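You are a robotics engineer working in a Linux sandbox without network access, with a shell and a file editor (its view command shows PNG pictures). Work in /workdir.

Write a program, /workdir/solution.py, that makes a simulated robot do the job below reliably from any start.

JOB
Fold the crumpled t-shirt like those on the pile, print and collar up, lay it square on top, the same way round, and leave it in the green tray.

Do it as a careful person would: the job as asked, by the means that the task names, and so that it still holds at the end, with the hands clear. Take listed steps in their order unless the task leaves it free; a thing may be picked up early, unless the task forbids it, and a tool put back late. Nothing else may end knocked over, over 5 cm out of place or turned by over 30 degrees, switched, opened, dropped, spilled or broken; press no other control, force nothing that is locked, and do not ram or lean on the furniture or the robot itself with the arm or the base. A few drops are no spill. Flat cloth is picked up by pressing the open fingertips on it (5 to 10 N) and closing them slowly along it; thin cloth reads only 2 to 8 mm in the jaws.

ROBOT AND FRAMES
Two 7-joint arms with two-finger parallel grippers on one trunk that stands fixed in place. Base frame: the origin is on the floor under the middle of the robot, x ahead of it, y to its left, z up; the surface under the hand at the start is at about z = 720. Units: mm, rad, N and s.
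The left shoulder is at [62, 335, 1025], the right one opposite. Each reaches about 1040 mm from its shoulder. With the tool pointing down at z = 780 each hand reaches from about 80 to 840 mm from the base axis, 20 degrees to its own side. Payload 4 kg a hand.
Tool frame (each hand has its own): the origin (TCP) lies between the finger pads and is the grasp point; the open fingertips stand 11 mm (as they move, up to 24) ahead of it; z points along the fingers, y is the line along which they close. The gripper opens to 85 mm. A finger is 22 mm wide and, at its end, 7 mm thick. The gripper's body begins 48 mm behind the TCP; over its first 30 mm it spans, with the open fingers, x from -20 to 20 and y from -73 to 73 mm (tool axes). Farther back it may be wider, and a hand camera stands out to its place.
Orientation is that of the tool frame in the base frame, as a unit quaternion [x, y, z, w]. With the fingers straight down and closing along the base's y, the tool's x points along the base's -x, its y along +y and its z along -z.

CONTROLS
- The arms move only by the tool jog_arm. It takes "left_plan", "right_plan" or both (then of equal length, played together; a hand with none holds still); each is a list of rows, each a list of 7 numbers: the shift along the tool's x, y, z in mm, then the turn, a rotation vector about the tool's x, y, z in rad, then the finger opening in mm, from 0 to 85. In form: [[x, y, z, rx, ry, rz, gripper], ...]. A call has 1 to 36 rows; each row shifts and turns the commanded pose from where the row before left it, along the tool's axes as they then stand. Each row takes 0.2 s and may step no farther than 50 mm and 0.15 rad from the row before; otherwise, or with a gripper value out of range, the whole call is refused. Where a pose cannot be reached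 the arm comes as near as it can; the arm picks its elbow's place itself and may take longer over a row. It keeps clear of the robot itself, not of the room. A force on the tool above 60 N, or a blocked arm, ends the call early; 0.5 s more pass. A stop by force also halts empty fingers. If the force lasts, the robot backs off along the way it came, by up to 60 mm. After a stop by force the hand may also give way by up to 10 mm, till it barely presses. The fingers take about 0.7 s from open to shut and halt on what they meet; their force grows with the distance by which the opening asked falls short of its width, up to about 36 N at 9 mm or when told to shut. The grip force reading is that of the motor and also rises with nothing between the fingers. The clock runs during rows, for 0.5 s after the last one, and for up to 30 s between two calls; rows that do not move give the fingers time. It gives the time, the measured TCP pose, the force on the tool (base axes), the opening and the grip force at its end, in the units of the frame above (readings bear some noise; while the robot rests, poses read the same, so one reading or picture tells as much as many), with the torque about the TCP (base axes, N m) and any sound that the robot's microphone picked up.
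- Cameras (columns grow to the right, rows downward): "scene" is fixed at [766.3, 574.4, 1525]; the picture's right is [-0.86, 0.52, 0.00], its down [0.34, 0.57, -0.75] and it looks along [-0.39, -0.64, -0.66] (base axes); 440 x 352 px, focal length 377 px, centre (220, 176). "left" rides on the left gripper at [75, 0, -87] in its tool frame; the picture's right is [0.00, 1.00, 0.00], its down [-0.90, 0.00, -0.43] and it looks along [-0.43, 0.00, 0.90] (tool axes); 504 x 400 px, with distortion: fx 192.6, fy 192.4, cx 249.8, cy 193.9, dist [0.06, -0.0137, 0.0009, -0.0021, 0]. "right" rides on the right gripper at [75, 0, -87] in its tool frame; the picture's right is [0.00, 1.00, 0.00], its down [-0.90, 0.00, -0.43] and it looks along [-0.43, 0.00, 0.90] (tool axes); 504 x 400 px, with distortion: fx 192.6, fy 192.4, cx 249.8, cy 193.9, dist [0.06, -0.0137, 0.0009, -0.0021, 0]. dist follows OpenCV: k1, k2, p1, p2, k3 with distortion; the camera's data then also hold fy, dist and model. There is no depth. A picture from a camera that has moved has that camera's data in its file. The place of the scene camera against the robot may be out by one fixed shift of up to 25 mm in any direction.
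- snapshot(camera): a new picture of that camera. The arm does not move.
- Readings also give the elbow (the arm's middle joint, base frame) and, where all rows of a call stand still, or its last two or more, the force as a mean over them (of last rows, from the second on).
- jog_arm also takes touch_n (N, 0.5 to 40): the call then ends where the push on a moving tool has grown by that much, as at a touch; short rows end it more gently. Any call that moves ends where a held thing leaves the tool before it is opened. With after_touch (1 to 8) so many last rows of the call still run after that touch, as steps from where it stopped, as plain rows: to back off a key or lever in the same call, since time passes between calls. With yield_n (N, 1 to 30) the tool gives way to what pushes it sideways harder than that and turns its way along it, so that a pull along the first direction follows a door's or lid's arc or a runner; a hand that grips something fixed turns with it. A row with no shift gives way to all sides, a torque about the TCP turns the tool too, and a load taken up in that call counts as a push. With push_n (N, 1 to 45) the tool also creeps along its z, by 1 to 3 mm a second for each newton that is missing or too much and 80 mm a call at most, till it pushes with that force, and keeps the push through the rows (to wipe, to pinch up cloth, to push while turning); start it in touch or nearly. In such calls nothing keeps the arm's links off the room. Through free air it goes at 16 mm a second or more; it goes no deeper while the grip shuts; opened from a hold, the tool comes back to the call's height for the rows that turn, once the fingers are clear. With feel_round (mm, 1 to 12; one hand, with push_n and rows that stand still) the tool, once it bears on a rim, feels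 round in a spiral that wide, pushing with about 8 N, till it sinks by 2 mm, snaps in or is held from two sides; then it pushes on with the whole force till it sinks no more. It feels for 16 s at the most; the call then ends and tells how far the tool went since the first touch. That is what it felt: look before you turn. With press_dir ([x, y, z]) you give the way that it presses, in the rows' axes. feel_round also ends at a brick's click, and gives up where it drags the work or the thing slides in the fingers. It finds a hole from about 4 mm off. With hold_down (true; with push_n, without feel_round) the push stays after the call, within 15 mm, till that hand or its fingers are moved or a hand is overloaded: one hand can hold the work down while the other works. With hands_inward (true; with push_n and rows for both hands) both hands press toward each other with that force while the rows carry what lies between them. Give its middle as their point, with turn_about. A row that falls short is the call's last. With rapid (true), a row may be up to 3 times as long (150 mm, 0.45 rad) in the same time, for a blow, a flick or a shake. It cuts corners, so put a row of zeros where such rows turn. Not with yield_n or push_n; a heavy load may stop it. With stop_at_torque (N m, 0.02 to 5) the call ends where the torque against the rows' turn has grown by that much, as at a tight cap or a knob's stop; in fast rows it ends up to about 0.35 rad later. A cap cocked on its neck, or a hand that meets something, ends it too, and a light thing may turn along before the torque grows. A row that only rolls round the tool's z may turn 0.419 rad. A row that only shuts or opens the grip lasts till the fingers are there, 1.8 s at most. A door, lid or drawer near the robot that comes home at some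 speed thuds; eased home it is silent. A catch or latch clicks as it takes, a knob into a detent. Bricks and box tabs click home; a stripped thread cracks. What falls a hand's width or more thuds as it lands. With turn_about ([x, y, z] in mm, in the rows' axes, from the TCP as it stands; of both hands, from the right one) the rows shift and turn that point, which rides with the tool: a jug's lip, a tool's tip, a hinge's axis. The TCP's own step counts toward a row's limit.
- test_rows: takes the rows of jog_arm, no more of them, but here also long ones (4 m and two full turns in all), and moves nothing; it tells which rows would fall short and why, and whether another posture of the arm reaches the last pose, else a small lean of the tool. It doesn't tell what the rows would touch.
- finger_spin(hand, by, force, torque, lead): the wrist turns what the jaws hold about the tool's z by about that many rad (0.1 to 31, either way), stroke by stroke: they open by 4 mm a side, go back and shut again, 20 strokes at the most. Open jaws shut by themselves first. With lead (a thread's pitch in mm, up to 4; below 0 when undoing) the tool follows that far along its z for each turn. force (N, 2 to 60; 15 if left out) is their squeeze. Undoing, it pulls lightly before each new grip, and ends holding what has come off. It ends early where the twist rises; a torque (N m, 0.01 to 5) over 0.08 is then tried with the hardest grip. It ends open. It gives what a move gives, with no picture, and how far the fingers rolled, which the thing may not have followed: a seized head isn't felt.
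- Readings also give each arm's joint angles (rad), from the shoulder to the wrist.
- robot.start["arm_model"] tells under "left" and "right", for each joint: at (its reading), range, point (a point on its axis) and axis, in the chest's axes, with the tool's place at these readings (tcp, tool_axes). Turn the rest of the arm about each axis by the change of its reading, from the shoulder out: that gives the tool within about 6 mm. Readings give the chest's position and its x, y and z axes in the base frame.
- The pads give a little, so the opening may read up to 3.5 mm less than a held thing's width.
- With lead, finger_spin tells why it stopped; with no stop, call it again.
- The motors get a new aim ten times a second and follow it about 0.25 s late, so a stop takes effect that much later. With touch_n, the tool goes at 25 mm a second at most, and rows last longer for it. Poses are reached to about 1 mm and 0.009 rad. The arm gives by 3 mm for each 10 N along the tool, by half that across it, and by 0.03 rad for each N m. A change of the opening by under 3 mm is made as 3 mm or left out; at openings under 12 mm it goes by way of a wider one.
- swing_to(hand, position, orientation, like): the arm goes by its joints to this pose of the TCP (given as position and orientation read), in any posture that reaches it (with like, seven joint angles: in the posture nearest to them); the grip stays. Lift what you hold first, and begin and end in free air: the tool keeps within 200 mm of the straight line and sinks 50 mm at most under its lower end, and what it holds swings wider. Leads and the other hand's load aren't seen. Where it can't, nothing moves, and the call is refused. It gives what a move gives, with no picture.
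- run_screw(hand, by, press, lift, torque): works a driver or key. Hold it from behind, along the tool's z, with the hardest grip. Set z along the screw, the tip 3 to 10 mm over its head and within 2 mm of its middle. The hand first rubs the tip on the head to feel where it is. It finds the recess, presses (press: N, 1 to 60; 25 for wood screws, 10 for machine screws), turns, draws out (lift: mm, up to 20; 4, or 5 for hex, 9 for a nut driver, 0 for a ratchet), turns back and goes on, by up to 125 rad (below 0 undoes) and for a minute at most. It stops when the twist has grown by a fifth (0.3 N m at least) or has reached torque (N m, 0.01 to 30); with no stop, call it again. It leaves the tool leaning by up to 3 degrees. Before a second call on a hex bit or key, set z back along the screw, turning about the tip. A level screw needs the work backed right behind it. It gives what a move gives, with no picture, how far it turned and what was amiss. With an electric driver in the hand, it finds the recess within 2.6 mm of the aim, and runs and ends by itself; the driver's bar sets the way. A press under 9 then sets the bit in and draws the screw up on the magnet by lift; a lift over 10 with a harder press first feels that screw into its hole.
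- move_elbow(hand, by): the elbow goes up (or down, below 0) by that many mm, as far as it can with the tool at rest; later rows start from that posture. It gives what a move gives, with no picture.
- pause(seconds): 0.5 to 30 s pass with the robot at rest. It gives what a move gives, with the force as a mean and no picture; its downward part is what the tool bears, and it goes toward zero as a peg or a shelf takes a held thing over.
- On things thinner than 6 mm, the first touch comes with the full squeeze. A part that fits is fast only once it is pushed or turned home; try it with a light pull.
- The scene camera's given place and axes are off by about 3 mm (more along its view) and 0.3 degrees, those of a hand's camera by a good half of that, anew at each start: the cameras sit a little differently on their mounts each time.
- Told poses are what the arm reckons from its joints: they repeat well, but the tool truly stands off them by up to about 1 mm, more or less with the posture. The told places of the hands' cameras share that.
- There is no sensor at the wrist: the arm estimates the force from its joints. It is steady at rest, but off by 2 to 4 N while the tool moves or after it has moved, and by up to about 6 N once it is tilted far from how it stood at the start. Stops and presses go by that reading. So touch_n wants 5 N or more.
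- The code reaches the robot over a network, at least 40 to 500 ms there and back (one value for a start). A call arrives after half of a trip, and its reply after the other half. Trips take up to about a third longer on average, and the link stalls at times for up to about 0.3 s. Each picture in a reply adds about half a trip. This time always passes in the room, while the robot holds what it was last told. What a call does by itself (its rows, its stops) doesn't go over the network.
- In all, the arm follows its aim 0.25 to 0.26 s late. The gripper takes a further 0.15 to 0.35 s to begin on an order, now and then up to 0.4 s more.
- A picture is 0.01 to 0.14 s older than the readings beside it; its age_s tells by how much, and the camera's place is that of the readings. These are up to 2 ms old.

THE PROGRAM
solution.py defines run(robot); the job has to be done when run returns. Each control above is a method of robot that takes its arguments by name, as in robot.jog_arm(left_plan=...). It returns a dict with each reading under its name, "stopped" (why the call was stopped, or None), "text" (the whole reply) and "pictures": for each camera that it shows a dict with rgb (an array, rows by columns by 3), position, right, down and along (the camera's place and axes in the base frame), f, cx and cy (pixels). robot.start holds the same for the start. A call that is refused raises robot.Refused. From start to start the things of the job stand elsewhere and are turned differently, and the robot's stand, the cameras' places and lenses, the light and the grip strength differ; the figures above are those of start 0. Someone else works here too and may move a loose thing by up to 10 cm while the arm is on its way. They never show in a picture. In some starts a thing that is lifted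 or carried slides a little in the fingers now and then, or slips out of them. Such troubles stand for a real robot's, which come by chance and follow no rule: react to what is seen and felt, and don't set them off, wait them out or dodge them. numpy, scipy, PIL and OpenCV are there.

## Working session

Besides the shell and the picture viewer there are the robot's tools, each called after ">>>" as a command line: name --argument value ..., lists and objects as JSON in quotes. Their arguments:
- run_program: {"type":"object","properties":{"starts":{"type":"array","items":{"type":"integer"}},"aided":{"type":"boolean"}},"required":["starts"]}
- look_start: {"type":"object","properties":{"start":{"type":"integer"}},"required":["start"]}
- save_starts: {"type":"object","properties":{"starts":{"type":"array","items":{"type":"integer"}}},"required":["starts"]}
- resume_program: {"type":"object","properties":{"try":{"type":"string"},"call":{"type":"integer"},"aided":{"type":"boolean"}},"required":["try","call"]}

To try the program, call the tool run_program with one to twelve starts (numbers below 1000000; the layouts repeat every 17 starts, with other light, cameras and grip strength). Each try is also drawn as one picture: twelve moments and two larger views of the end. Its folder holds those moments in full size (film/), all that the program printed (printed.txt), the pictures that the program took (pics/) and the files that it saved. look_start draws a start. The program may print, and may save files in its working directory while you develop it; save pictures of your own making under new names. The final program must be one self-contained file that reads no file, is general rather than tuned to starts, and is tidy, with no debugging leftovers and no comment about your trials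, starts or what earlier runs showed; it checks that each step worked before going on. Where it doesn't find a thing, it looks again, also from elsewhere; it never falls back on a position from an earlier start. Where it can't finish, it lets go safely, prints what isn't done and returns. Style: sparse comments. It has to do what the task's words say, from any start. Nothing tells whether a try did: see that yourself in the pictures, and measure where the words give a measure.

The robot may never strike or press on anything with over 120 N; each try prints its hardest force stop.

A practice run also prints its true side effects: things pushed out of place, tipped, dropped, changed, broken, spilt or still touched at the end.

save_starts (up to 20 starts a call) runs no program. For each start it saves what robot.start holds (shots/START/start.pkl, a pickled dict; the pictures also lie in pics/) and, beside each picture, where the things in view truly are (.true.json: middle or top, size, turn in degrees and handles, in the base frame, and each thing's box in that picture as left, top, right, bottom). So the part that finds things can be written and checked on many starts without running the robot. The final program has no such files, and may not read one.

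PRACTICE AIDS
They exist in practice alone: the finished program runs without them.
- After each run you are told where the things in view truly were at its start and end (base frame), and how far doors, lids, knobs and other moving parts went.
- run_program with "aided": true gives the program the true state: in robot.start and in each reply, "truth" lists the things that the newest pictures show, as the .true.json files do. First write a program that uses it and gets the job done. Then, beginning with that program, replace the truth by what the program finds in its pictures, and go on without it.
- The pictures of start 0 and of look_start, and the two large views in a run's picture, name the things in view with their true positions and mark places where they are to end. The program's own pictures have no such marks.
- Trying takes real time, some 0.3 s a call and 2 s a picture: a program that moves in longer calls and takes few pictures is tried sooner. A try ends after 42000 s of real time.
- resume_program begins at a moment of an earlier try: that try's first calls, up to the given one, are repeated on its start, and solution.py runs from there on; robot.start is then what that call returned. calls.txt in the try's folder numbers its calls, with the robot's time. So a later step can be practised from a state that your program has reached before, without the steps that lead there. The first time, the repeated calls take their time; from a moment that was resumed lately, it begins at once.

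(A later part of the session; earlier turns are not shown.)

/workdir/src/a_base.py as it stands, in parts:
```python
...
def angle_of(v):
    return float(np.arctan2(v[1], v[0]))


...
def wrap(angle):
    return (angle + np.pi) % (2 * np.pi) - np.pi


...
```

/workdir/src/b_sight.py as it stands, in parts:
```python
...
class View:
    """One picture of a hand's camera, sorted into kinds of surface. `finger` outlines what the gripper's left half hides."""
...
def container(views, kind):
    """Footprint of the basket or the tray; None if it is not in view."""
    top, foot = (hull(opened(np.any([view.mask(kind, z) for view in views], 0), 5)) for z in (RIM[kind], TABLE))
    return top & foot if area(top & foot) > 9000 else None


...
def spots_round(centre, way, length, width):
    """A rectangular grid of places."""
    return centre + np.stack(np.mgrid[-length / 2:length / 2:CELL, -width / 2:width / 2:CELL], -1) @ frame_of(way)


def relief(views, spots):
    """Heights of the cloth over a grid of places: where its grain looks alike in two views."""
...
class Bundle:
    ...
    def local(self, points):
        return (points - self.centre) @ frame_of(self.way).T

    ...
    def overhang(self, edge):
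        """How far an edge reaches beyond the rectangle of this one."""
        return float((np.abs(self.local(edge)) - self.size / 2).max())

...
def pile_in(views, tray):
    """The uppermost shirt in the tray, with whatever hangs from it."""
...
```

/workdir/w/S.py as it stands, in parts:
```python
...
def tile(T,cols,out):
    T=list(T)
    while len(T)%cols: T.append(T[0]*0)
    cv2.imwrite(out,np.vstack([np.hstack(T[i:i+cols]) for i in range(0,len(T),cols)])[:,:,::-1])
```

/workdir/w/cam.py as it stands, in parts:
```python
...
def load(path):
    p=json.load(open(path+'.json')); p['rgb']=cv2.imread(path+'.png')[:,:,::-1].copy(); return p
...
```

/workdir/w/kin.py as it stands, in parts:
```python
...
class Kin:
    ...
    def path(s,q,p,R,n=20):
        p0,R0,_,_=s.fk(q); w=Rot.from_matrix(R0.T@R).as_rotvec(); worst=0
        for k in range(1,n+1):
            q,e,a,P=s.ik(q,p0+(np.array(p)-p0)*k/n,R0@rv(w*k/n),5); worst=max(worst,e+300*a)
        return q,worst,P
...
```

```bash
cd /workdir; cat src/d_plan.py; cat src/debug.py; cat w/t40.py; cat w/t38.py
```

```text
# ---------------------------------------------------------------- planning
# A station is (pace, the held points as x, y, z, how far they have turned since the pinch).

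STAGE = np.array([(a * x, b * y) for x, y in ((235, 0), (225, 70), (205, 140), (140, 185), (74, 222), (0, 222), (90, 70))
                  for a in (1, -1) for b in (1, -1)], float)


class Grip:
    """A pinch `bite` mm inside an edge: one finger pins the cloth, the other sweeps the edge up to it.

    The fingers may close up to `swivel` askew; the camera should be on the side toward `watch`.
    A pinch that reads less than `least` has missed."""

    def __init__(self, edge, inward, bite, z=TABLE, swivel=1.6, watch=(0, 0), least=EMPTY):
        self.point, self.inward, self.gap = edge + bite * inward, inward, bite + 20
        self.z, self.swivel, self.watch, self.least = z, swivel, watch, least

    def opening(self, shut, wider=0):
        """The open pose from which the fingers close to this one."""
        closing, gap = axes(shut)[:, 1], self.gap + wider
        shift = -gap / 2 * (closing[:2] @ self.inward) * closing
        return altered(shut, shift[:2], shift[2], gap=gap)

    def poses(self, hand, walls):
        """Costs and poses of the ways to pinch here."""
        for off, half_turns in itertools.product((0, 0.35, -0.35, 0.7, -0.7, 1.1, -1.1, 1.5), range(-2, 2)):
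            yaw = angle_of(self.inward) + off + np.pi * (half_turns + 0.5)
            if abs(off) > self.swivel or twist(hand, self.point, yaw) > TWIST:
                continue
            shut = pose(self.point, self.z, yaw)
            try:
                shut[4:6] = leaned(hand, self.opening(leaned(hand, shut, True)), True)[4:6]
            except Trouble:
                continue
            knuckles = self.opening(shut)[:2] + np.outer(np.linspace(-1, 1, 7), left_of(heading(yaw))) * (self.gap / 2 + 20)
            if walls is None or sample(walls, knuckles).min() > 14:
                yield 0.7 * abs(off) + 2 * math.hypot(*shut[4:6]) - 0.4 * heading(yaw) @ self.watch, shut


class Carry:
    """The best way to pinch at the grips and take them through the stations of one of the paths."""

    def __init__(self, at, grips, paths, walls):
        poses = {(hand, i): list(grip.poses(hand, walls)) for hand in HANDS for i, grip in enumerate(grips)}
        best = np.inf
        for hands, (path, extra) in itertools.product(itertools.permutations(HANDS, len(grips)), paths):
            try:
                cost, shut, legs = self.tried(at, hands, path, poses)
            except Trouble:
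                continue
            if cost + extra < best:
                best, self.grips, self.shut, self.legs = cost + extra, dict(zip(hands, grips)), shut, legs
        if best == np.inf:
            raise NoWay('the hands cannot make the move')
        self.cost = best
        log('carry', list(self.grips), best, *self.shut.values())  #D

    @staticmethod
    def tried(at, hands, path, poses):
        if len(hands) == 2:
            for _, points, _ in path:
                line = SIDE[hands[0]] * (points[0, :2] - points[1, :2])
                if unit(line) @ left_of(facing(points[:, :2].mean(0))) < -0.45:
                    raise Trouble('the arms would cross')
        total, shut, close = 0, dict(PARK), dist(path[0][1][0], path[0][1][-1]) < 200
        for i, hand in enumerate(hands):
            options = []
            for cost, p in poses[hand, i]:
                wound = max(twist(hand, points[i], p[3] + turn) for _, points, turn in path)
                toward = unit(path[0][1][1 - i, :2] - p[:2]) @ heading(p[3]) if len(hands) == 2 else 0
                lean = leaned(hand, pose(path[-1][1][i], path[-1][1][i, 2], 0))[4:6]
                under = max(0, -lean @ heading(p[3] + path[-1][2]))
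                if wound < TWIST and under < 0.35:
                    cost += 0.08 * abs(p[3] - at[hand][3]) + (0.15 + 0.4 * close) * toward + under + max(wound - 2.3, 0)
                    options.append((cost, p))
            if not options:
                raise Trouble('no pinch suits')
            cost, shut[hand] = min(options, key=lambda option: option[0])
            total += cost
        total += 0.5 * max(dist(p, shut[other]) for hand in hands for other, p in settled(shut, hand).items())
        legs = [(pace, {hand: pose(points[i], points[i, 2], shut[hand][3] + turn) for i, hand in enumerate(hands)})
                for pace, points, turn in path]
        leans = [max(math.hypot(*p[4:6]) for p in settled({**PARK, **goal}).values()) for _, goal in legs]
        return total + 0.5 * max(leans) + leans[-1] + 0.15 * abs(path[-1][2]), shut, legs


def turns_between(way, goal):
    """The turns, either way round, that the wrists could make from one way to another."""
    turns = wrap(angle_of(goal) - angle_of(way)) + np.array([0, -2, 2]) * np.pi
    return turns[np.abs(turns) < 3.7]


def lay_path(grips, end, travel, turn, hang, floor=TABLE, drag=55, slack=0, rise=35, pace=CARRY):
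    """Lift what hangs from the grips, turn it, and draw it out along `travel` till they are round `end`."""
    points = np.array([grip.point for grip in grips])
    middle = points.mean(0)
    spread = points - middle
    taut = spread * (1 + slack / max(dist(points[0], points[-1]), 1))
    start, top = end - (hang + drag) * travel, floor + hang + rise
    slow = 0.45 * pace

    def station(pace, centre, z, share, offsets=taut):
        spots = centre + offsets @ frame_of(heading(share * turn))
        return pace, np.column_stack([spots, np.full(len(grips), z)]), share * turn

    path = [station(slow, middle, grips[0].z + 35, 0, spread), station(pace, middle, top, 0)]
    path += [station(pace, middle + k * (start - 20 * travel - middle), top, k) for k in (0.25, 0.5, 0.75, 1)]
    return path + [station(slow, start - 10 * travel, floor + hang + 10, 1),
                   station(slow, start + 0.3 * hang * travel, floor + 0.75 * hang, 1),
                   station(slow, end - 30 * travel, floor + 35, 1), station(slow, end, floor + 12, 1)]


def stack_paths(grips, bundle, centre, way, z):
    """Paths that lay the folded shirt on a pile with this centre, way to the collar and height."""
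    behind = -bundle.local(grips[0].point)[0]
    end = centre - (behind + 10) * way      # the pinch gathers up the end, and the rest hangs out longer
    hang = bundle.length / 2 + behind
    return [(lay_path(grips, end, -way, turn, hang, z + 7, drag=36, slack=4, rise=55, pace=50), 0)
            for turn in turns_between(bundle.way, way)]


def fold_path(grips, goals, heights, arch=0.36):
    """Arcs that bring the grips over to their goals, to end at these heights above the table."""
    path = []
    for phase in np.linspace(0, np.pi, 9)[1:]:
        share = (1 - np.cos(phase)) / 2
        rows = [(*(grip.point + share * (goal - grip.point)),
                 TABLE + share * height + np.sin(phase) * (arch * dist(goal, grip.point) + 4))
                for grip, goal, height in zip(grips, goals, heights)]
        path.append((60, np.array(rows), 0))
    return [(path, 0)]


def strain(centres, way):
    """How far the hands would have to stretch or cramp to fold a shirt that lies at these centres."""
    frame, cost = frame_of(way), 0
    near = -np.sign(frame[1, 0])
    for hand in HANDS:
        if SIDE[hand] * way[1] > 0:
            own = [(74, 205), (74, -205), (165, -110 * near), (-160, 70 * near)]
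        else:
            own = [(-180, 125), (-180, -125), (140, 100 * near)]
        reach = np.linalg.norm(centres[:, None] + own @ frame - SHOULDER[hand][:2], axis=2)
        cost += 0.5 * np.clip(reach.max(1) - 670, 0, None) + 0.6 * np.clip(280 - reach.min(1), 0, None)
    return cost


def stages(table, tray):
    """Costs, centres and ways to the collar of the places where the hands could spread and fold the shirt."""
    centres, on_table, found = np.mgrid[400:701:12, -300:421:12].reshape(2, -1).T, depth_in(table), []
    for angle in np.radians(np.arange(40, 141, 10)):
        way = np.sign(tray[1]) * heading(angle)
        cost = crowding(on_table, centres[:, None] + STAGE @ frame_of(way), 29) + strain(centres, way)
        cost += 70 * np.abs(angle - np.pi / 2 - np.arctan2(centres[:, 1], centres[:, 0]))
        cost += 0.03 * np.linalg.norm(centres - [510, 0], axis=1) + 0.25 * np.clip(np.abs(centres[:, 1]) - 100, 0, None)
        found.append(np.column_stack([cost, centres, np.tile(way, (len(cost), 1))]))
    found = np.vstack(found)
    found = found[found[:, 0].argsort()[:4000]]
    return found[:, 0], found[:, 1:3], found[:, 3:]


def crowding(room, outlines, margin):
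    return 0.3 * np.clip(margin - sample(room, outlines).min(-1), 0, None) ** 2


def slides(mask, table):
    """The shifts that keep the basket or the tray on the table and within one hand's reach."""
    rim, middle, on_table = outline(mask)[::5], middle_of(mask), depth_in(table)
    shifts = [np.array([x, side * y], float) for x in (0, -70, 70, 140, 210) for side in (1, -1) for y in range(80, 561, 30)]
    return [np.zeros(2)] + [
        shift for shift in shifts if sample(on_table, rim + shift).min() > -15
        and any(dist(middle, shoulder[:2]) < 760 and 340 < dist(middle + shift, shoulder[:2]) < 660
                for shoulder in SHOULDER.values())]


def docks(table, bins, cloth, swing):
    """Costs, centres and turns of places for the tray within both hands' reach, beside the folded shirt.

    With the tray as it stands, the hands would have to turn the shirt by `swing`."""
    room = np.minimum.reduce([depth_in(table) + 10, -depth_in(bins['basket']) - 25, -depth_in(cloth) - 62])
    middle = Box(bins['tray']).centre
    rim = beads(outline(bins['tray']), 25)[0] - middle
    centres = np.vstack([middle, np.mgrid[400:761:20, -420:421:20].reshape(2, -1).T])
    reach = np.max([np.linalg.norm(centres - shoulder[:2], axis=1) for shoulder in SHOULDER.values()], 0)
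    travel = np.linalg.norm(centres - middle, axis=1)
    base = 0.5 * np.clip(reach - 640, 0, None) + 0.02 * travel + 15 * (travel > 0)
    for turn in (0, 0.4, -0.4, 0.8, -0.8, 1.25, -1.25):
        swept = np.hstack([middle + k * (centres - middle)[:, None] + rim @ frame_of(heading(k * turn))
                           for k in np.linspace(0.15, 1, 8)])
        cost = base + crowding(room, swept, 0) + 25 * abs(turn) + 150 * max(abs(wrap(swing + turn)) - 1.7, 0)
        yield cost.min(), centres[cost.argmin()], turn


def arrange(table, bins, pile):
    """How far to slide the basket and then the tray aside, and the centre and way of the stage that this leaves."""
    base, centres, ways = stages(table, pile.centre)
    outlines = centres[:, None] + STAGE[:, :1] * ways[:, None] + STAGE[:, 1:] * ways[:, None, ::-1] * [-1, 1]
    room, costs = {kind: -depth_in(mask) for kind, mask in bins.items()}, {}
    for kind, margin in (('basket', 46), ('tray', 54)):
        costs[kind] = [(shift, crowding(room[kind], outlines - shift, margin) + 15 * shift.any() + 0.03 * math.hypot(*shift))
                       for shift in slides(bins[kind], table)]
    rim, steps, options = outline(bins['basket'])[::8], np.linspace(0.25, 1, 4)[:, None, None], []
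    for first, one in costs['basket']:
        if first.any() and sample(room['tray'], rim + steps * first).min() < 20:
            continue
        totals = [(base + one + other, second) for second, other in costs['tray']
                  if not second.any() or sample(room['tray'], rim + first - steps * second).min() >= 20]
        total, second = min(totals, key=lambda option: option[0].min())
        options.append((total.min(), {'basket': first, 'tray': second}, centres[total.argmin()], ways[total.argmin()]))
    best = (np.inf,)
    for cost, shifts, centre, way in sorted(options, key=lambda option: option[0])[:30]:
        if cost < best[0]:
            moved = {kind: painted(outline(bins[kind]) + shift) for kind, shift in shifts.items()}
            bundle = painted(centre + np.array([(0, 90), (-195, 90), (-195, -90), (0, -90)]) @ frame_of(way))
            cost += min(dock[0] for dock in docks(table, moved, bundle, angle_of(pile.way) - angle_of(-way)))
            best = min(best, (cost, shifts, centre, way), key=lambda option: option[0])
    log('arrange', best[0], min(option[0] for option in options))  #D
    return best[1:]


def rim_hold(kind, box, centre, turn, heap):
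    """The hand, and its poses on the rim as it slides a container to this centre and turns it."""
    off_cloth, options = -depth_in(heap), []
    shares = np.linspace(0, 1, 2 + int(abs(turn) / 0.14))
    for normal, half in zip((*frame_of(box.way), *-frame_of(box.way)), np.tile(box.size / 2, 2)):
        for along, hand in itertools.product((0, -35, 35, -70, 70), HANDS):
            arm = (half - 3) * normal + along * left_of(normal)
            spots = np.array([box.centre + k * (centre - box.centre) + arm @ frame_of(heading(k * turn)) for k in shares])
            if sample(off_cloth, spots[0]) < 24 or spots[:, 0].max() > FAR - 60:
                continue
            for cost, p in Grip(spots[0], -normal, 0, RIM[kind] - 22, swivel=0).poses(hand, None):
                poses = [pose(spot, p[2], p[3] + k * turn, p[4:6] @ frame_of(heading(k * turn)))
                         for k, spot in zip(shares, spots)]
                if all(reachable(hand, q) and twist(hand, q, q[3]) < TWIST for q in poses):
                    lever = abs(arm @ left_of(unit(centre - box.centre)))
                    away = np.linalg.norm(spots - (450, 300 * SIDE[hand]), axis=1).max()
                    options.append((cost + 0.1 * abs(p[3]) + 0.003 * lever + 0.002 * away, hand, poses))
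    if not options:
        raise NoWay(f'the {kind} cannot be slid there')
    return min(options, key=lambda option: option[0])[1:]


import time as _time, os as _os
_T = {'real': _time.time(), 't': 0}
VARIANT = {}
def debug_start(robot):
    _os.makedirs('/tmp/variants', exist_ok=True)
    for n in range(9999):
        try: _os.mkdir('/tmp/variants/%d' % n); break
        except FileExistsError: pass
    VARIANT.update(fail=FAILS[n % len(FAILS)])
    log('VARIANT', VARIANT)
FAILS = [None, None, None, 'the shirt does not lie neatly']
PATIENCE = 620
def forced(fault):
    if VARIANT.get('fail') and fault.startswith(VARIANT['fail']):
        VARIANT['fail'] = None; raise Trouble('FORCED ' + fault)
def _f(v): return ' '.join(str(int(round(x))) if abs(x) > 9 else '%.2f' % x for x in np.nan_to_num(np.ravel(v), posinf=9999))
def log(*a):
    with open('log.txt', 'a') as f: print(*[_f(x) if isinstance(x, (np.ndarray, float, np.floating)) else x for x in a], file=f)
def log_move(arms, track, options):
    L = arms.state; now = _time.time()
    log(' . t%.1f dt%.1f r%.0f n%d' % (L['t'], L['t'] - _T['t'], now - _T['real'], len(track)), *[
        '%s[%s e%.0f F%s w%.1f g%.0f el%.0f]' % (h[0], _f(g[:4])+' l%.2f' % math.hypot(*g[4:6]), dist(arms.measured(h, g[3], 0)[:3], g[:3]), ','.join('%.0f' % x for x in arms.force(h)), arms.width(h), arms.squeeze(h), dist(L[h + '_elbow'], skeleton(h, g)[1])) for h, g in track[-1].items()], (L['stopped'] or '')[:90])
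    log('  joints', *[' '.join('%.2f' % x for x in L[h + '_joint angles']) + ' |' for h in HANDS])
    _T.update(real=now, t=L['t'])
    for ln in L['text'].split('\n'):
        if ln and not ln.startswith(('t:', 'left_', 'right_', 'chest', 'left joints', 'right joints', 'stopped', 'stops so far')): log('    >', ln[:250])
def log_snap(camera, reply):
    _T['pic'] = _T.get('pic', 0) + 1; log('  pic', _T['pic'], camera)
    for x in reply.get('truth') or []:
        if x['name'].startswith('folded') and x['centre'][2] > 745 and _T.get('pile') != x['centre']: log('  truepile', x['centre'], x['yaw']); _T['pile'] = x['centre']
        if x['name'] == 'yellow t-shirt':
            line = ' '.join('%s=%s' % (k, _f(v) if not isinstance(v, str) else v) for k, v in x.items() if k not in ('name', 'box'))
            if line != _T.get('line'): log('  truth', line)
            _T['line'] = line
# final state against the true pile: out run:x,y,turned ...
import sys; sys.path.insert(0,'/workdir/w')
from seq import *
from t15 import aligned, box
T=[]
for a in sys.argv[2:]:
    run,p=a.split(':'); x,y,t=map(float,p.split(',')); c=np.array([x,y]); an=np.radians(t+90)
    fs=[f for f in sorted(glob.glob(f'/workdir/runs/{run}/pics/*.png')) if 'scene' not in f]
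    near=[f for f in fs if (lambda q:dist(q[:2],c)<230 and 980<q[2]<1130)(np.array(load(f[:-4])['position']))][-2:]
    vs=[View(load(f[:-4])) for f in near]; top=pile_in(vs,container(vs,'tray')); F=frame_of(heading(an))
    e=(outline(cloth_in(vs,779,depth_in(container(vs,'tray'))>-30))-c)@F.T; lo,hi=e.min(0),e.max(0)
    r=relief(vs,spots_round(c,heading(an),140,120))
    print(run,'extent %.0f x %.0f'%tuple(hi-lo),'edges vs pile: fold %+.0f collar %+.0f right %+.0f left %+.0f'%(-lo[0]-99.5,hi[0]-99.5,-lo[1]-90,hi[1]-90),
      'bar',((top.bar-c)@F.T).round(),'turn %.0f deg'%np.degrees(wrap(angle_of(top.way)-an)),'relief',np.percentile(r,(2,50,98)),'own overhang %.0f'%top.overhang(top.edge))
    for f in near:
        im=box(aligned(f,c,an,780,135,0.8),199,180,(255,0,0),0.8); cv2.putText(im,run+' '+os.path.basename(f),(3,14),0,.45,(255,255,255)); T.append(im)
tile(T,6,sys.argv[1])
# raw pictures by log number: run:a-b
import sys; sys.path.insert(0,'/workdir/w')
from t23 import *
T=[]
for a in sys.argv[2:]:
    run,r=a.split(':'); L,fs=pics(run); lo,hi=map(int,r.split('-'))
    for i in range(lo,hi+1):
        im=cv2.resize(cv2.imread(fs[i-1])[:,:,::-1],(504,400)).copy(); cv2.putText(im,'%s #%d'%(run[4:],i),(3,14),0,.5,(255,255,255)); T.append(im)
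tile(T,4,sys.argv[1])
```

```bash
cd /workdir; for s in 155 157 158 161 165; do echo == $s; cat runs/015_start$s/printed.txt; wc -l runs/015_start$s/calls.txt; ls runs/015_start$s/pics/*.png | wc -l; done; head -20 runs/015_start157/calls.txt; ls runs/015_start157/pics/*.png | xargs -n1 basename | tr '\n' ' '; cat w/seq.py | head -60
```

```text
== 155
Trying again: the arms do not get to their places.
207 runs/015_start155/calls.txt
63
== 157
Trying again: no print shows on the folded shirt.
286 runs/015_start157/calls.txt
97
== 158
Trying again: the folded shirt is not like those on the pile.
263 runs/015_start158/calls.txt
85
== 161
Trying again: the shirt does not lie neatly on the pile.
362 runs/015_start161/calls.txt
119
== 165
Trying again: the shirt does not lie neatly on the pile.
334 runs/015_start165/calls.txt
109
1 3.4 s jog_arm
2 3.6 s snapshot
3 4.0 s snapshot
4 6.6 s jog_arm
5 6.8 s snapshot
6 8.0 s jog_arm
7 8.3 s snapshot
8 11.1 s jog_arm
9 11.3 s snapshot
10 13.4 s jog_arm
11 13.6 s snapshot
12 20.0 s jog_arm
13 21.2 s jog_arm
14 23.3 s jog_arm
15 25.0 s jog_arm
16 26.5 s jog_arm
17 28.4 s jog_arm
18 29.7 s jog_arm
19 30.0 s snapshot
20 32.0 s jog_arm
000_left.png 000_right.png 000_scene.png 002_left.png 003_right.png 006_right.png 008_right.png 010_left.png 013_left.png 023_left.png 026_left.png 028_left.png 030_left.png 041_left.png 043_right.png 053_left.png 054_right.png 065_left.png 066_right.png 074_left.png 075_right.png 077_left.png 078_right.png 080_left.png 081_right.png 085_left.png 086_right.png 092_left.png 093_right.png 096_left.png 097_right.png 101_left.png 102_right.png 115_left.png 116_right.png 119_right.png 121_right.png 123_right.png 125_right.png 135_right.png 137_right.png 139_right.png 141_right.png 143_left.png 144_right.png 149_right.png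 151_right.png 160_right.png 162_right.png 165_left.png 166_right.png 177_left.png 178_right.png 188_left.png 189_right.png 198_left.png 199_right.png 208_left.png 209_right.png 216_left.png 217_right.png 219_left.png 220_right.png 222_left.png 223_right.png 225_left.png 226_right.png 230_left.png 231_right.png 236_left.png 237_right.png 239_left.png 240_right.png 244_left.png 245_right.png 256_left.png 257_right.png 259_right.png 261_right.png 263_right.png 265_right.png 275_right.png 277_right.png 279_right.png 281_right.png 283_left.png 284_right.png 293_right.png 295_right.png 298_right.png 300_right.png 308_right.png 310_right.png 312_left.png 315_left.png 324_left.png 326_left.png # seq.py out cols scale run... : ortho maps of every two-hand look on the cloth
import sys; sys.path.insert(0,'/workdir/w')
from S import *
import re
def looks(run):
    fs=sorted(glob.glob(f'/workdir/runs/{run}/pics/*.png')); out=[]
    for a,b in zip(fs,fs[1:]):
        if a.endswith('left.png') and b.endswith('right.png') and int(os.path.basename(b)[:3])==int(os.path.basename(a)[:3])+1 and int(os.path.basename(a)[:3])>5: out.append((a[:-4],b[:-4]))
    return out
def stage(run):
    for l in open(f'/workdir/runs/{run}/log.txt'):
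        if l.startswith('stage'): return np.array([float(x) for x in l.split()[3:5]])
if __name__=='__main__':
    out,cols,scale=sys.argv[1],int(sys.argv[2]),float(sys.argv[3]); T=[]
    for run in sys.argv[4:]:
        sel=None
        if ':' in run: run,sel=run.split(':'); sel=[int(x) for x in sel.split(',')]
        c=stage(run); L=looks(run)
        for k,(a,b) in enumerate(L):
            if sel is not None and k not in sel and k-len(L) not in sel: continue
            m=rgbmap(load(a),724).astype(float); n=rgbmap(load(b),724).astype(float)
            w=np.clip(0.5+(GRID[...,1]-c[1])/60,0,1)[...,None]
            T.append(crop((m*w+n*(1-w)).astype('u1'),c,270,270,scale,f'{run[4:]} #{k}'))
    tile(T,cols,out)
```

```bash
cd /workdir; cat > w/t41.py <<'E'
# raw pictures by file number: run:a,b,c
import sys; sys.path.insert(0,'/workdir/w')
from seq import *
T=[]
for a in sys.argv[2:]:
    run,r=a.split(':')
    for i in r.split(','):
        f=glob.glob(f'/workdir/runs/{run}/pics/{int(i):03d}_*.png')[0]
        im=cv2.resize(cv2.imread(f)[:,:,::-1],(504,400)).copy(); cv2.putText(im,'%s #%s'%(run[4:],i),(3,14),0,.5,(255,255,255)); T.append(im)
tile(T,4,sys.argv[1])
E
python3 w/t41.py w/o1.png 015_start157:80,85,92,96,101,102,115,116,143,144,149,151,160,162,165,166
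```

```text
(no output)
```

View /workdir/w/o1.png

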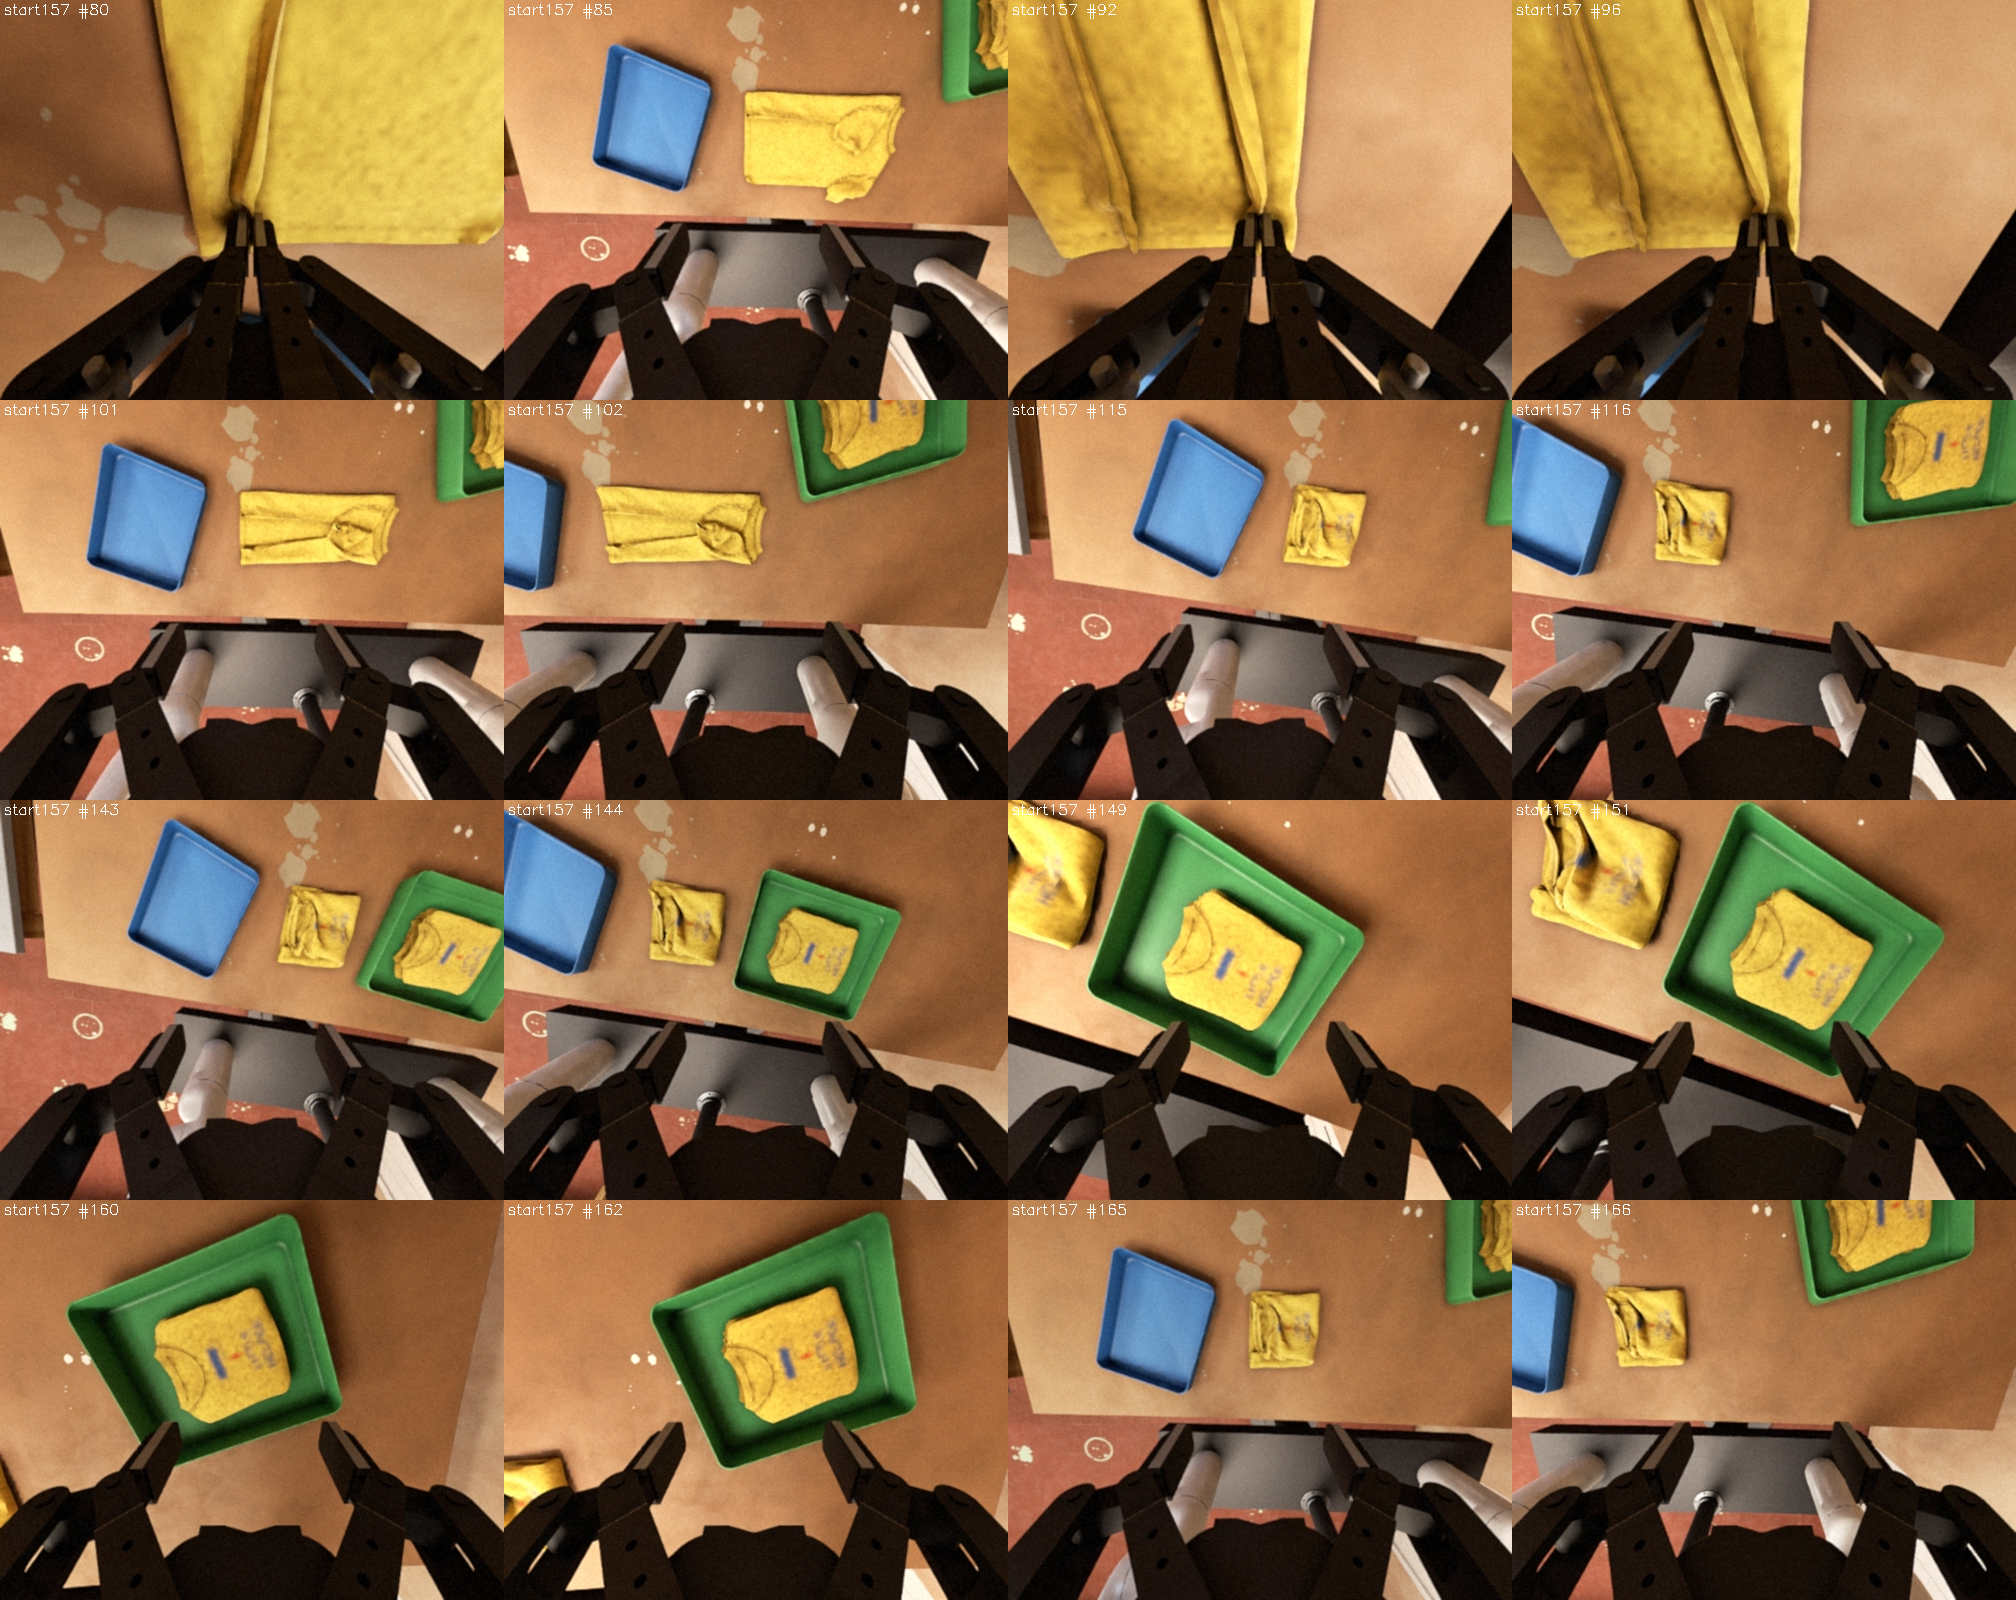

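```bash
cd /workdir; for s in 158 161 165 155; do echo == $s; ls runs/015_start$s/pics/*.png | xargs -n1 basename | sed 's/.png//;s/_left/L/;s/_right/R/' | tr '\n' ' '; echo; done; cat runs/015_start157/calls.txt | sed -n 95,118p
```

```text
== 158
000L 000R 000_scene 002L 003R 006R 008R 010L 013L 024L 027L 029L 032L 044L 045R 056L 058R 067L 068R 078L 079R 086L 087R 090L 091R 095L 096R 103L 104R 106L 107R 109L 110R 114L 115R 126L 127R 131R 133R 135L 136R 152L 153R 163L 164R 176L 177R 189L 190R 197L 198R 200L 201R 203L 204R 207L 208R 214L 215R 217L 218R 221L 222R 233L 234R 236R 238R 240R 243R 252R 254R 257R 259R 261L 262R 271R 273R 275R 277R 286R 288R 290L 292L 301L 303L 
== 161
000L 000R 000_scene 002L 003R 006R 008R 010L 013L 025L 027L 029R 031R 041R 044R 046L 048L 060L 061R 071L 072R 084L 085R 094L 095R 104L 105R 107L 108R 110L 111R 114L 115R 118L 119R 125L 126R 128L 129R 133L 134R 147L 148R 150R 153R 155R 157R 166R 168R 171R 173R 175L 176R 188R 190R 194R 196R 205R 207R 209L 210R 213L 214R 216L 217R 219L 221L 223R 225R 237L 238R 247L 248R 258L 259R 268L 269R 278L 279R 286L 287R 295L 296R 303L 304R 306L 307R 309L 310R 313L 314R 319L 320R 322L 323R 327L 328R 338L 339R 342R 344R 346R 348R 356R 358R 360R 362R 365L 366R 374R 376R 378R 381R 390R 392R 394L 396L 405L 407L 
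== 165
000L 000R 000_scene 002L 003R 006R 008R 010L 013L 023L 025L 028L 030L 042L 043R 053L 054R 065L 066R 075L 076R 084L 085R 087L 088R 090L 091R 095L 096R 103L 104R 106L 107R 110L 111R 127L 128R 130R 132R 135R 137R 147R 149R 152R 154R 156L 157R 169R 171R 175R 177R 188R 190R 192L 193R 195L 196R 199L 200R 202L 204L 206R 208R 222L 223R 233L 234R 242L 243R 252L 253R 261L 262R 269L 270R 272L 273R 277L 278R 283L 284R 286L 287R 289L 290R 293L 294R 305L 306R 308R 310R 313R 315R 323R 325R 327R 329R 332L 333R 342R 344R 347R 349R 359R 361R 363L 365L 374L 376L 
== 155
000L 000R 000_scene 002L 003R 006R 008R 010R 013R 025L 028L 030L 032L 044L 045R 054L 055R 067L 068R 084L 085R 102L 103R 113L 114R 126L 127R 134L 135R 137L 138R 140L 141R 145L 146R 151L 152R 154L 155R 159L 160R 169L 170R 172R 174R 177R 179R 190R 192R 194R 196R 198L 199R 210R 212R 214R 216R 225R 227R 229L 231L 240R 242R 
95 169.3 s jog_arm
96 169.5 s snapshot
97 171.3 s jog_arm
98 171.5 s snapshot
99 174.2 s jog_arm
100 174.5 s snapshot
101 176.5 s jog_arm
102 176.7 s snapshot
103 179.6 s jog_arm
104 180.8 s jog_arm
105 182.9 s jog_arm
106 184.5 s jog_arm
107 187.2 s jog_arm
108 188.9 s jog_arm
109 190.8 s jog_arm
110 191.0 s snapshot
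111 192.2 s jog_arm
112 192.5 s snapshot
113 194.6 s jog_arm
114 194.8 s snapshot
115 196.8 s jog_arm
116 197.0 s snapshot
117 198.9 s jog_arm
118 199.2 s snapshot
```

```bash
cd /workdir; python3 w/t41.py w/o1.png 015_start158:114,126,127,131 015_start161:133,147,176,190,194,196 015_start165:110,127,157,171,175,177
```

```text
(no output)
```

View /workdir/w/o1.png

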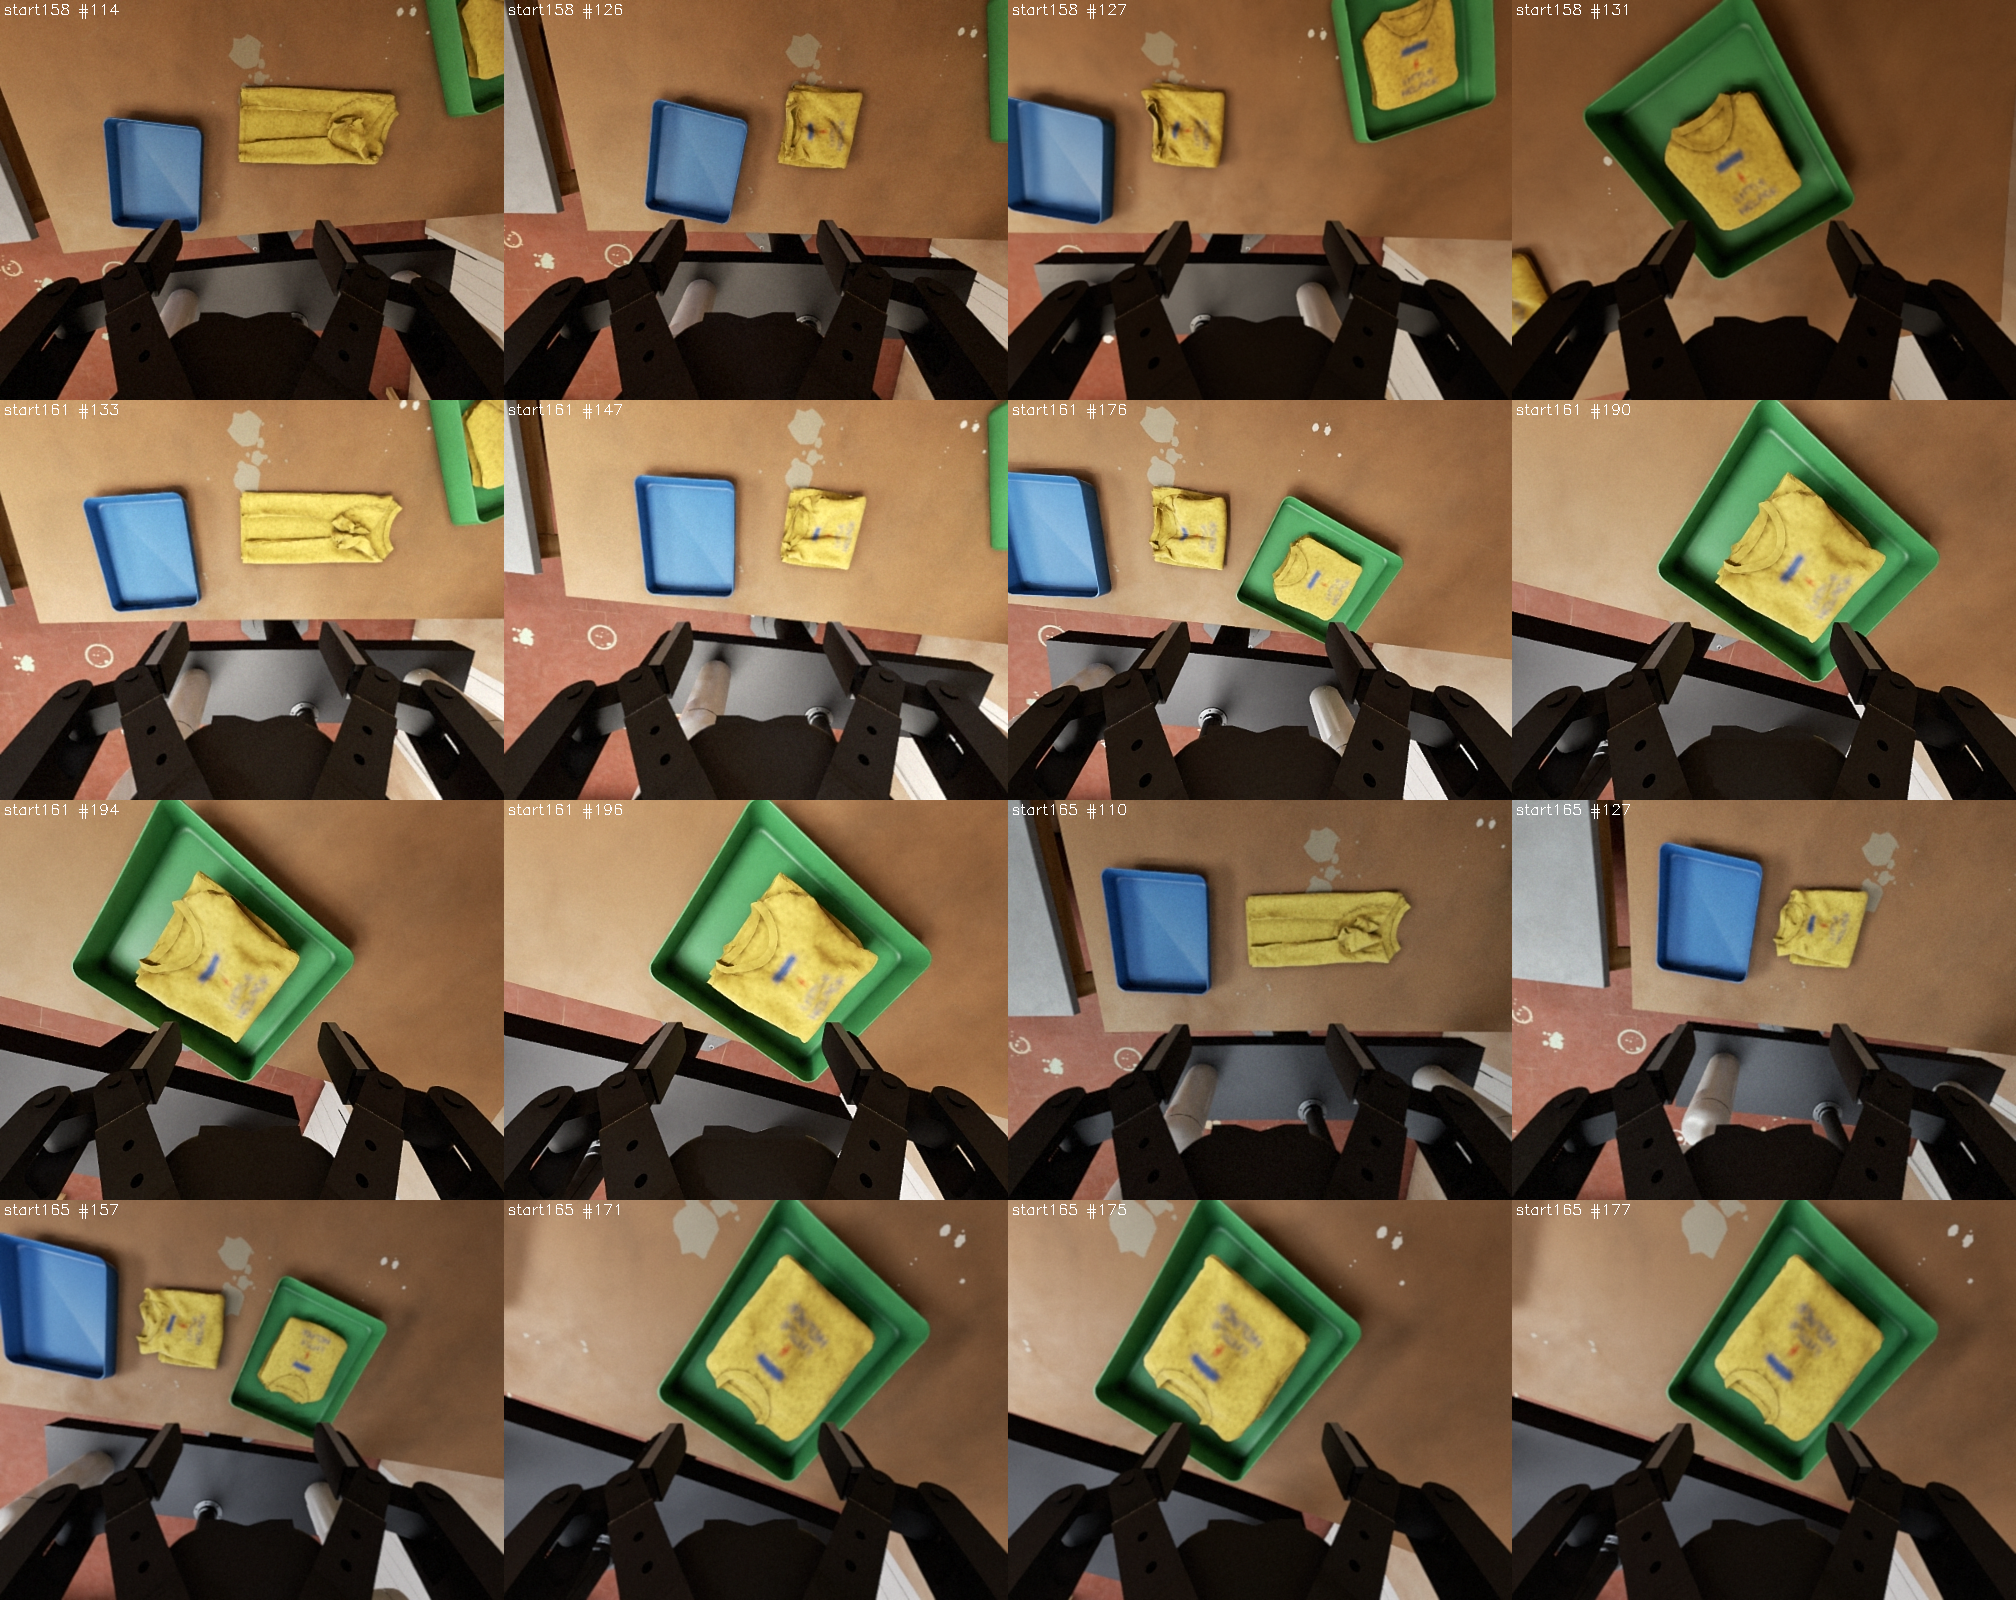

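```bash
cd /workdir; cat > w/t42.py <<'E'
# check_pile numbers: run:pileA,pileB,topA,topB
import sys; sys.path.insert(0,'/workdir/w')
from seq import *
def V(run,i): return View(load(glob.glob(f'/workdir/runs/{run}/pics/{int(i):03d}_*.png')[0][:-4]))
for a in sys.argv[1:]:
    run,r=a.split(':'); r=r.split(',')
    pv=[V(run,i) for i in r[:2]]; views=[V(run,i) for i in r[2:]]
    pile=pile_in(pv,container(pv,'tray')); top=pile_in(views,container(views,'tray'))
    low, high = np.percentile(relief(views, spots_round(pile.centre, pile.way, *pile.size - 48)), (2, 98))
    e=pile.local(top.edge)
    print(run,'pile',pile.size.round(),pile.z,'top',top.size.round(),top.z,'relief',low,high,'overhang %.0f'%pile.overhang(top.edge),'edges',(-e.min(0)-pile.size/2).round(),(e.max(0)-pile.size/2).round(),'bar',(pile.local(top.bar) - pile.local(pile.bar)).round(),'turn %.2f'%wrap(angle_of(top.way) - angle_of(pile.way)))
E
python3 w/t42.py 015_start161:171,173,188,190 015_start165:152,154,169,171 015_start161:360,362,374,376 015_start165:327,329,342,344; cat w/t34.py; cat w/t35.py
```

```text
015_start161 pile [183. 166.] 764.0 top [173. 171.] 798.0 relief 774.0 802.0 overhang 6 edges [-5.  3.] [-0.  6.] bar [2. 3.] turn 0.00
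015_start165 pile [185. 166.] 760.0 top [197. 175.] 792.0 relief 780.0 794.0 overhang 15 edges [ 7. 13.] [15. -1.] bar [ 16. -22.] turn -0.04
015_start161 pile [183. 166.] 764.0 top [178. 177.] 796.0 relief 780.0 798.0 overhang 9 edges [-1.  9.] [3. 5.] bar [  2. -11.] turn -0.03
015_start165 pile [185. 167.] 760.0 top [182. 166.] 790.0 relief 780.0 792.0 overhang 4 edges [2. 4.] [ 0. -3.] bar [ 1. -5.] turn 0.01
# slant of each side-fold pinch vs first measured crease error
import sys,re,numpy as np
for run in sys.argv[1:]:
    L=open(run+'/log.txt').read().split('\n'); way=None; n=0; first=True
    for i,l in enumerate(L):
        if l.startswith('SHIRT'): way=float(l.split()[4]); n=0
        if l.startswith('carry'):
            hands=re.findall(r"'(\w+)'",l); v=np.array(l[l.index(']')+1:].split(),float); P={'left':v[1:8],'right':v[8:15]}; first=True; D=[]
        if l.startswith('pinched'): pw=l
        if l.startswith('DRAW'): D.append(l.split()[1:])
        if l.startswith('FOLDED'):
            side=1 if n==0 else -1; n+=1
            inward=-side*np.array([-np.sin(way),np.cos(way)])
            s=[]
            for j,h in enumerate(hands):
                yaw=P[h][3]; u=np.array([np.cos(way),np.sin(way)])
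                cl=np.array([-np.sin(yaw),np.cos(yaw)]); cl*=np.sign(cl@inward)
                errs=[('%.0f'%(float(d[4*j+2])-float(d[4*j+1])) if d[4*j+2]!='None' else 'N') for d in D]
                s.append('%s slant %5.2f lean %.2f err %-12s'%(h[0],cl@u,np.hypot(*P[h][4:6]),' '.join(errs)))
            print(run[-3:],'%2d'%side,*s,l[7:].split('|')[0 if side==1 else 1])
# fold-over pinches: forces before closing and widths after
import sys,re,numpy as np
for run in sys.argv[1:]:
    L=open(run+'/log.txt').read().split('\n'); n=0; on=False; mv=[]
    for i,l in enumerate(L):
        if l.startswith('SHIRT'): n=0; on=False
        if l.startswith('FOLDED'): n+=1; F=l
        if l.startswith('carry') and n==2: on=True; n=3; out=[run[-12:], l[6:l.index(']')+1], 'sh %s/%s'%(F.split('|')[0].split()[-1],F.split()[-1])]
        if l.startswith(' . t'): mv.append(l)
        if on and l.startswith('pinched'):
            k=[j for j in range(len(mv)-1,0,-1) if ' n1 ' not in mv[j]]
            f=lambda m:' '.join('%s z%s F%s'%(a,b,c) for a,b,c in re.findall(r'([lr])\[\S+ \S+ (\d+) .*?F\S+,\S+,(\S+)',m) if int(b)<724)
            out.append('| '+f(mv[-2])+' -> '+' '.join(l.split()[1:][:len(l.split()[1:])//2]))
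        if on and l.startswith(('carried','TROUBLE')): print(*out,'||',l[:40]); on=False
```

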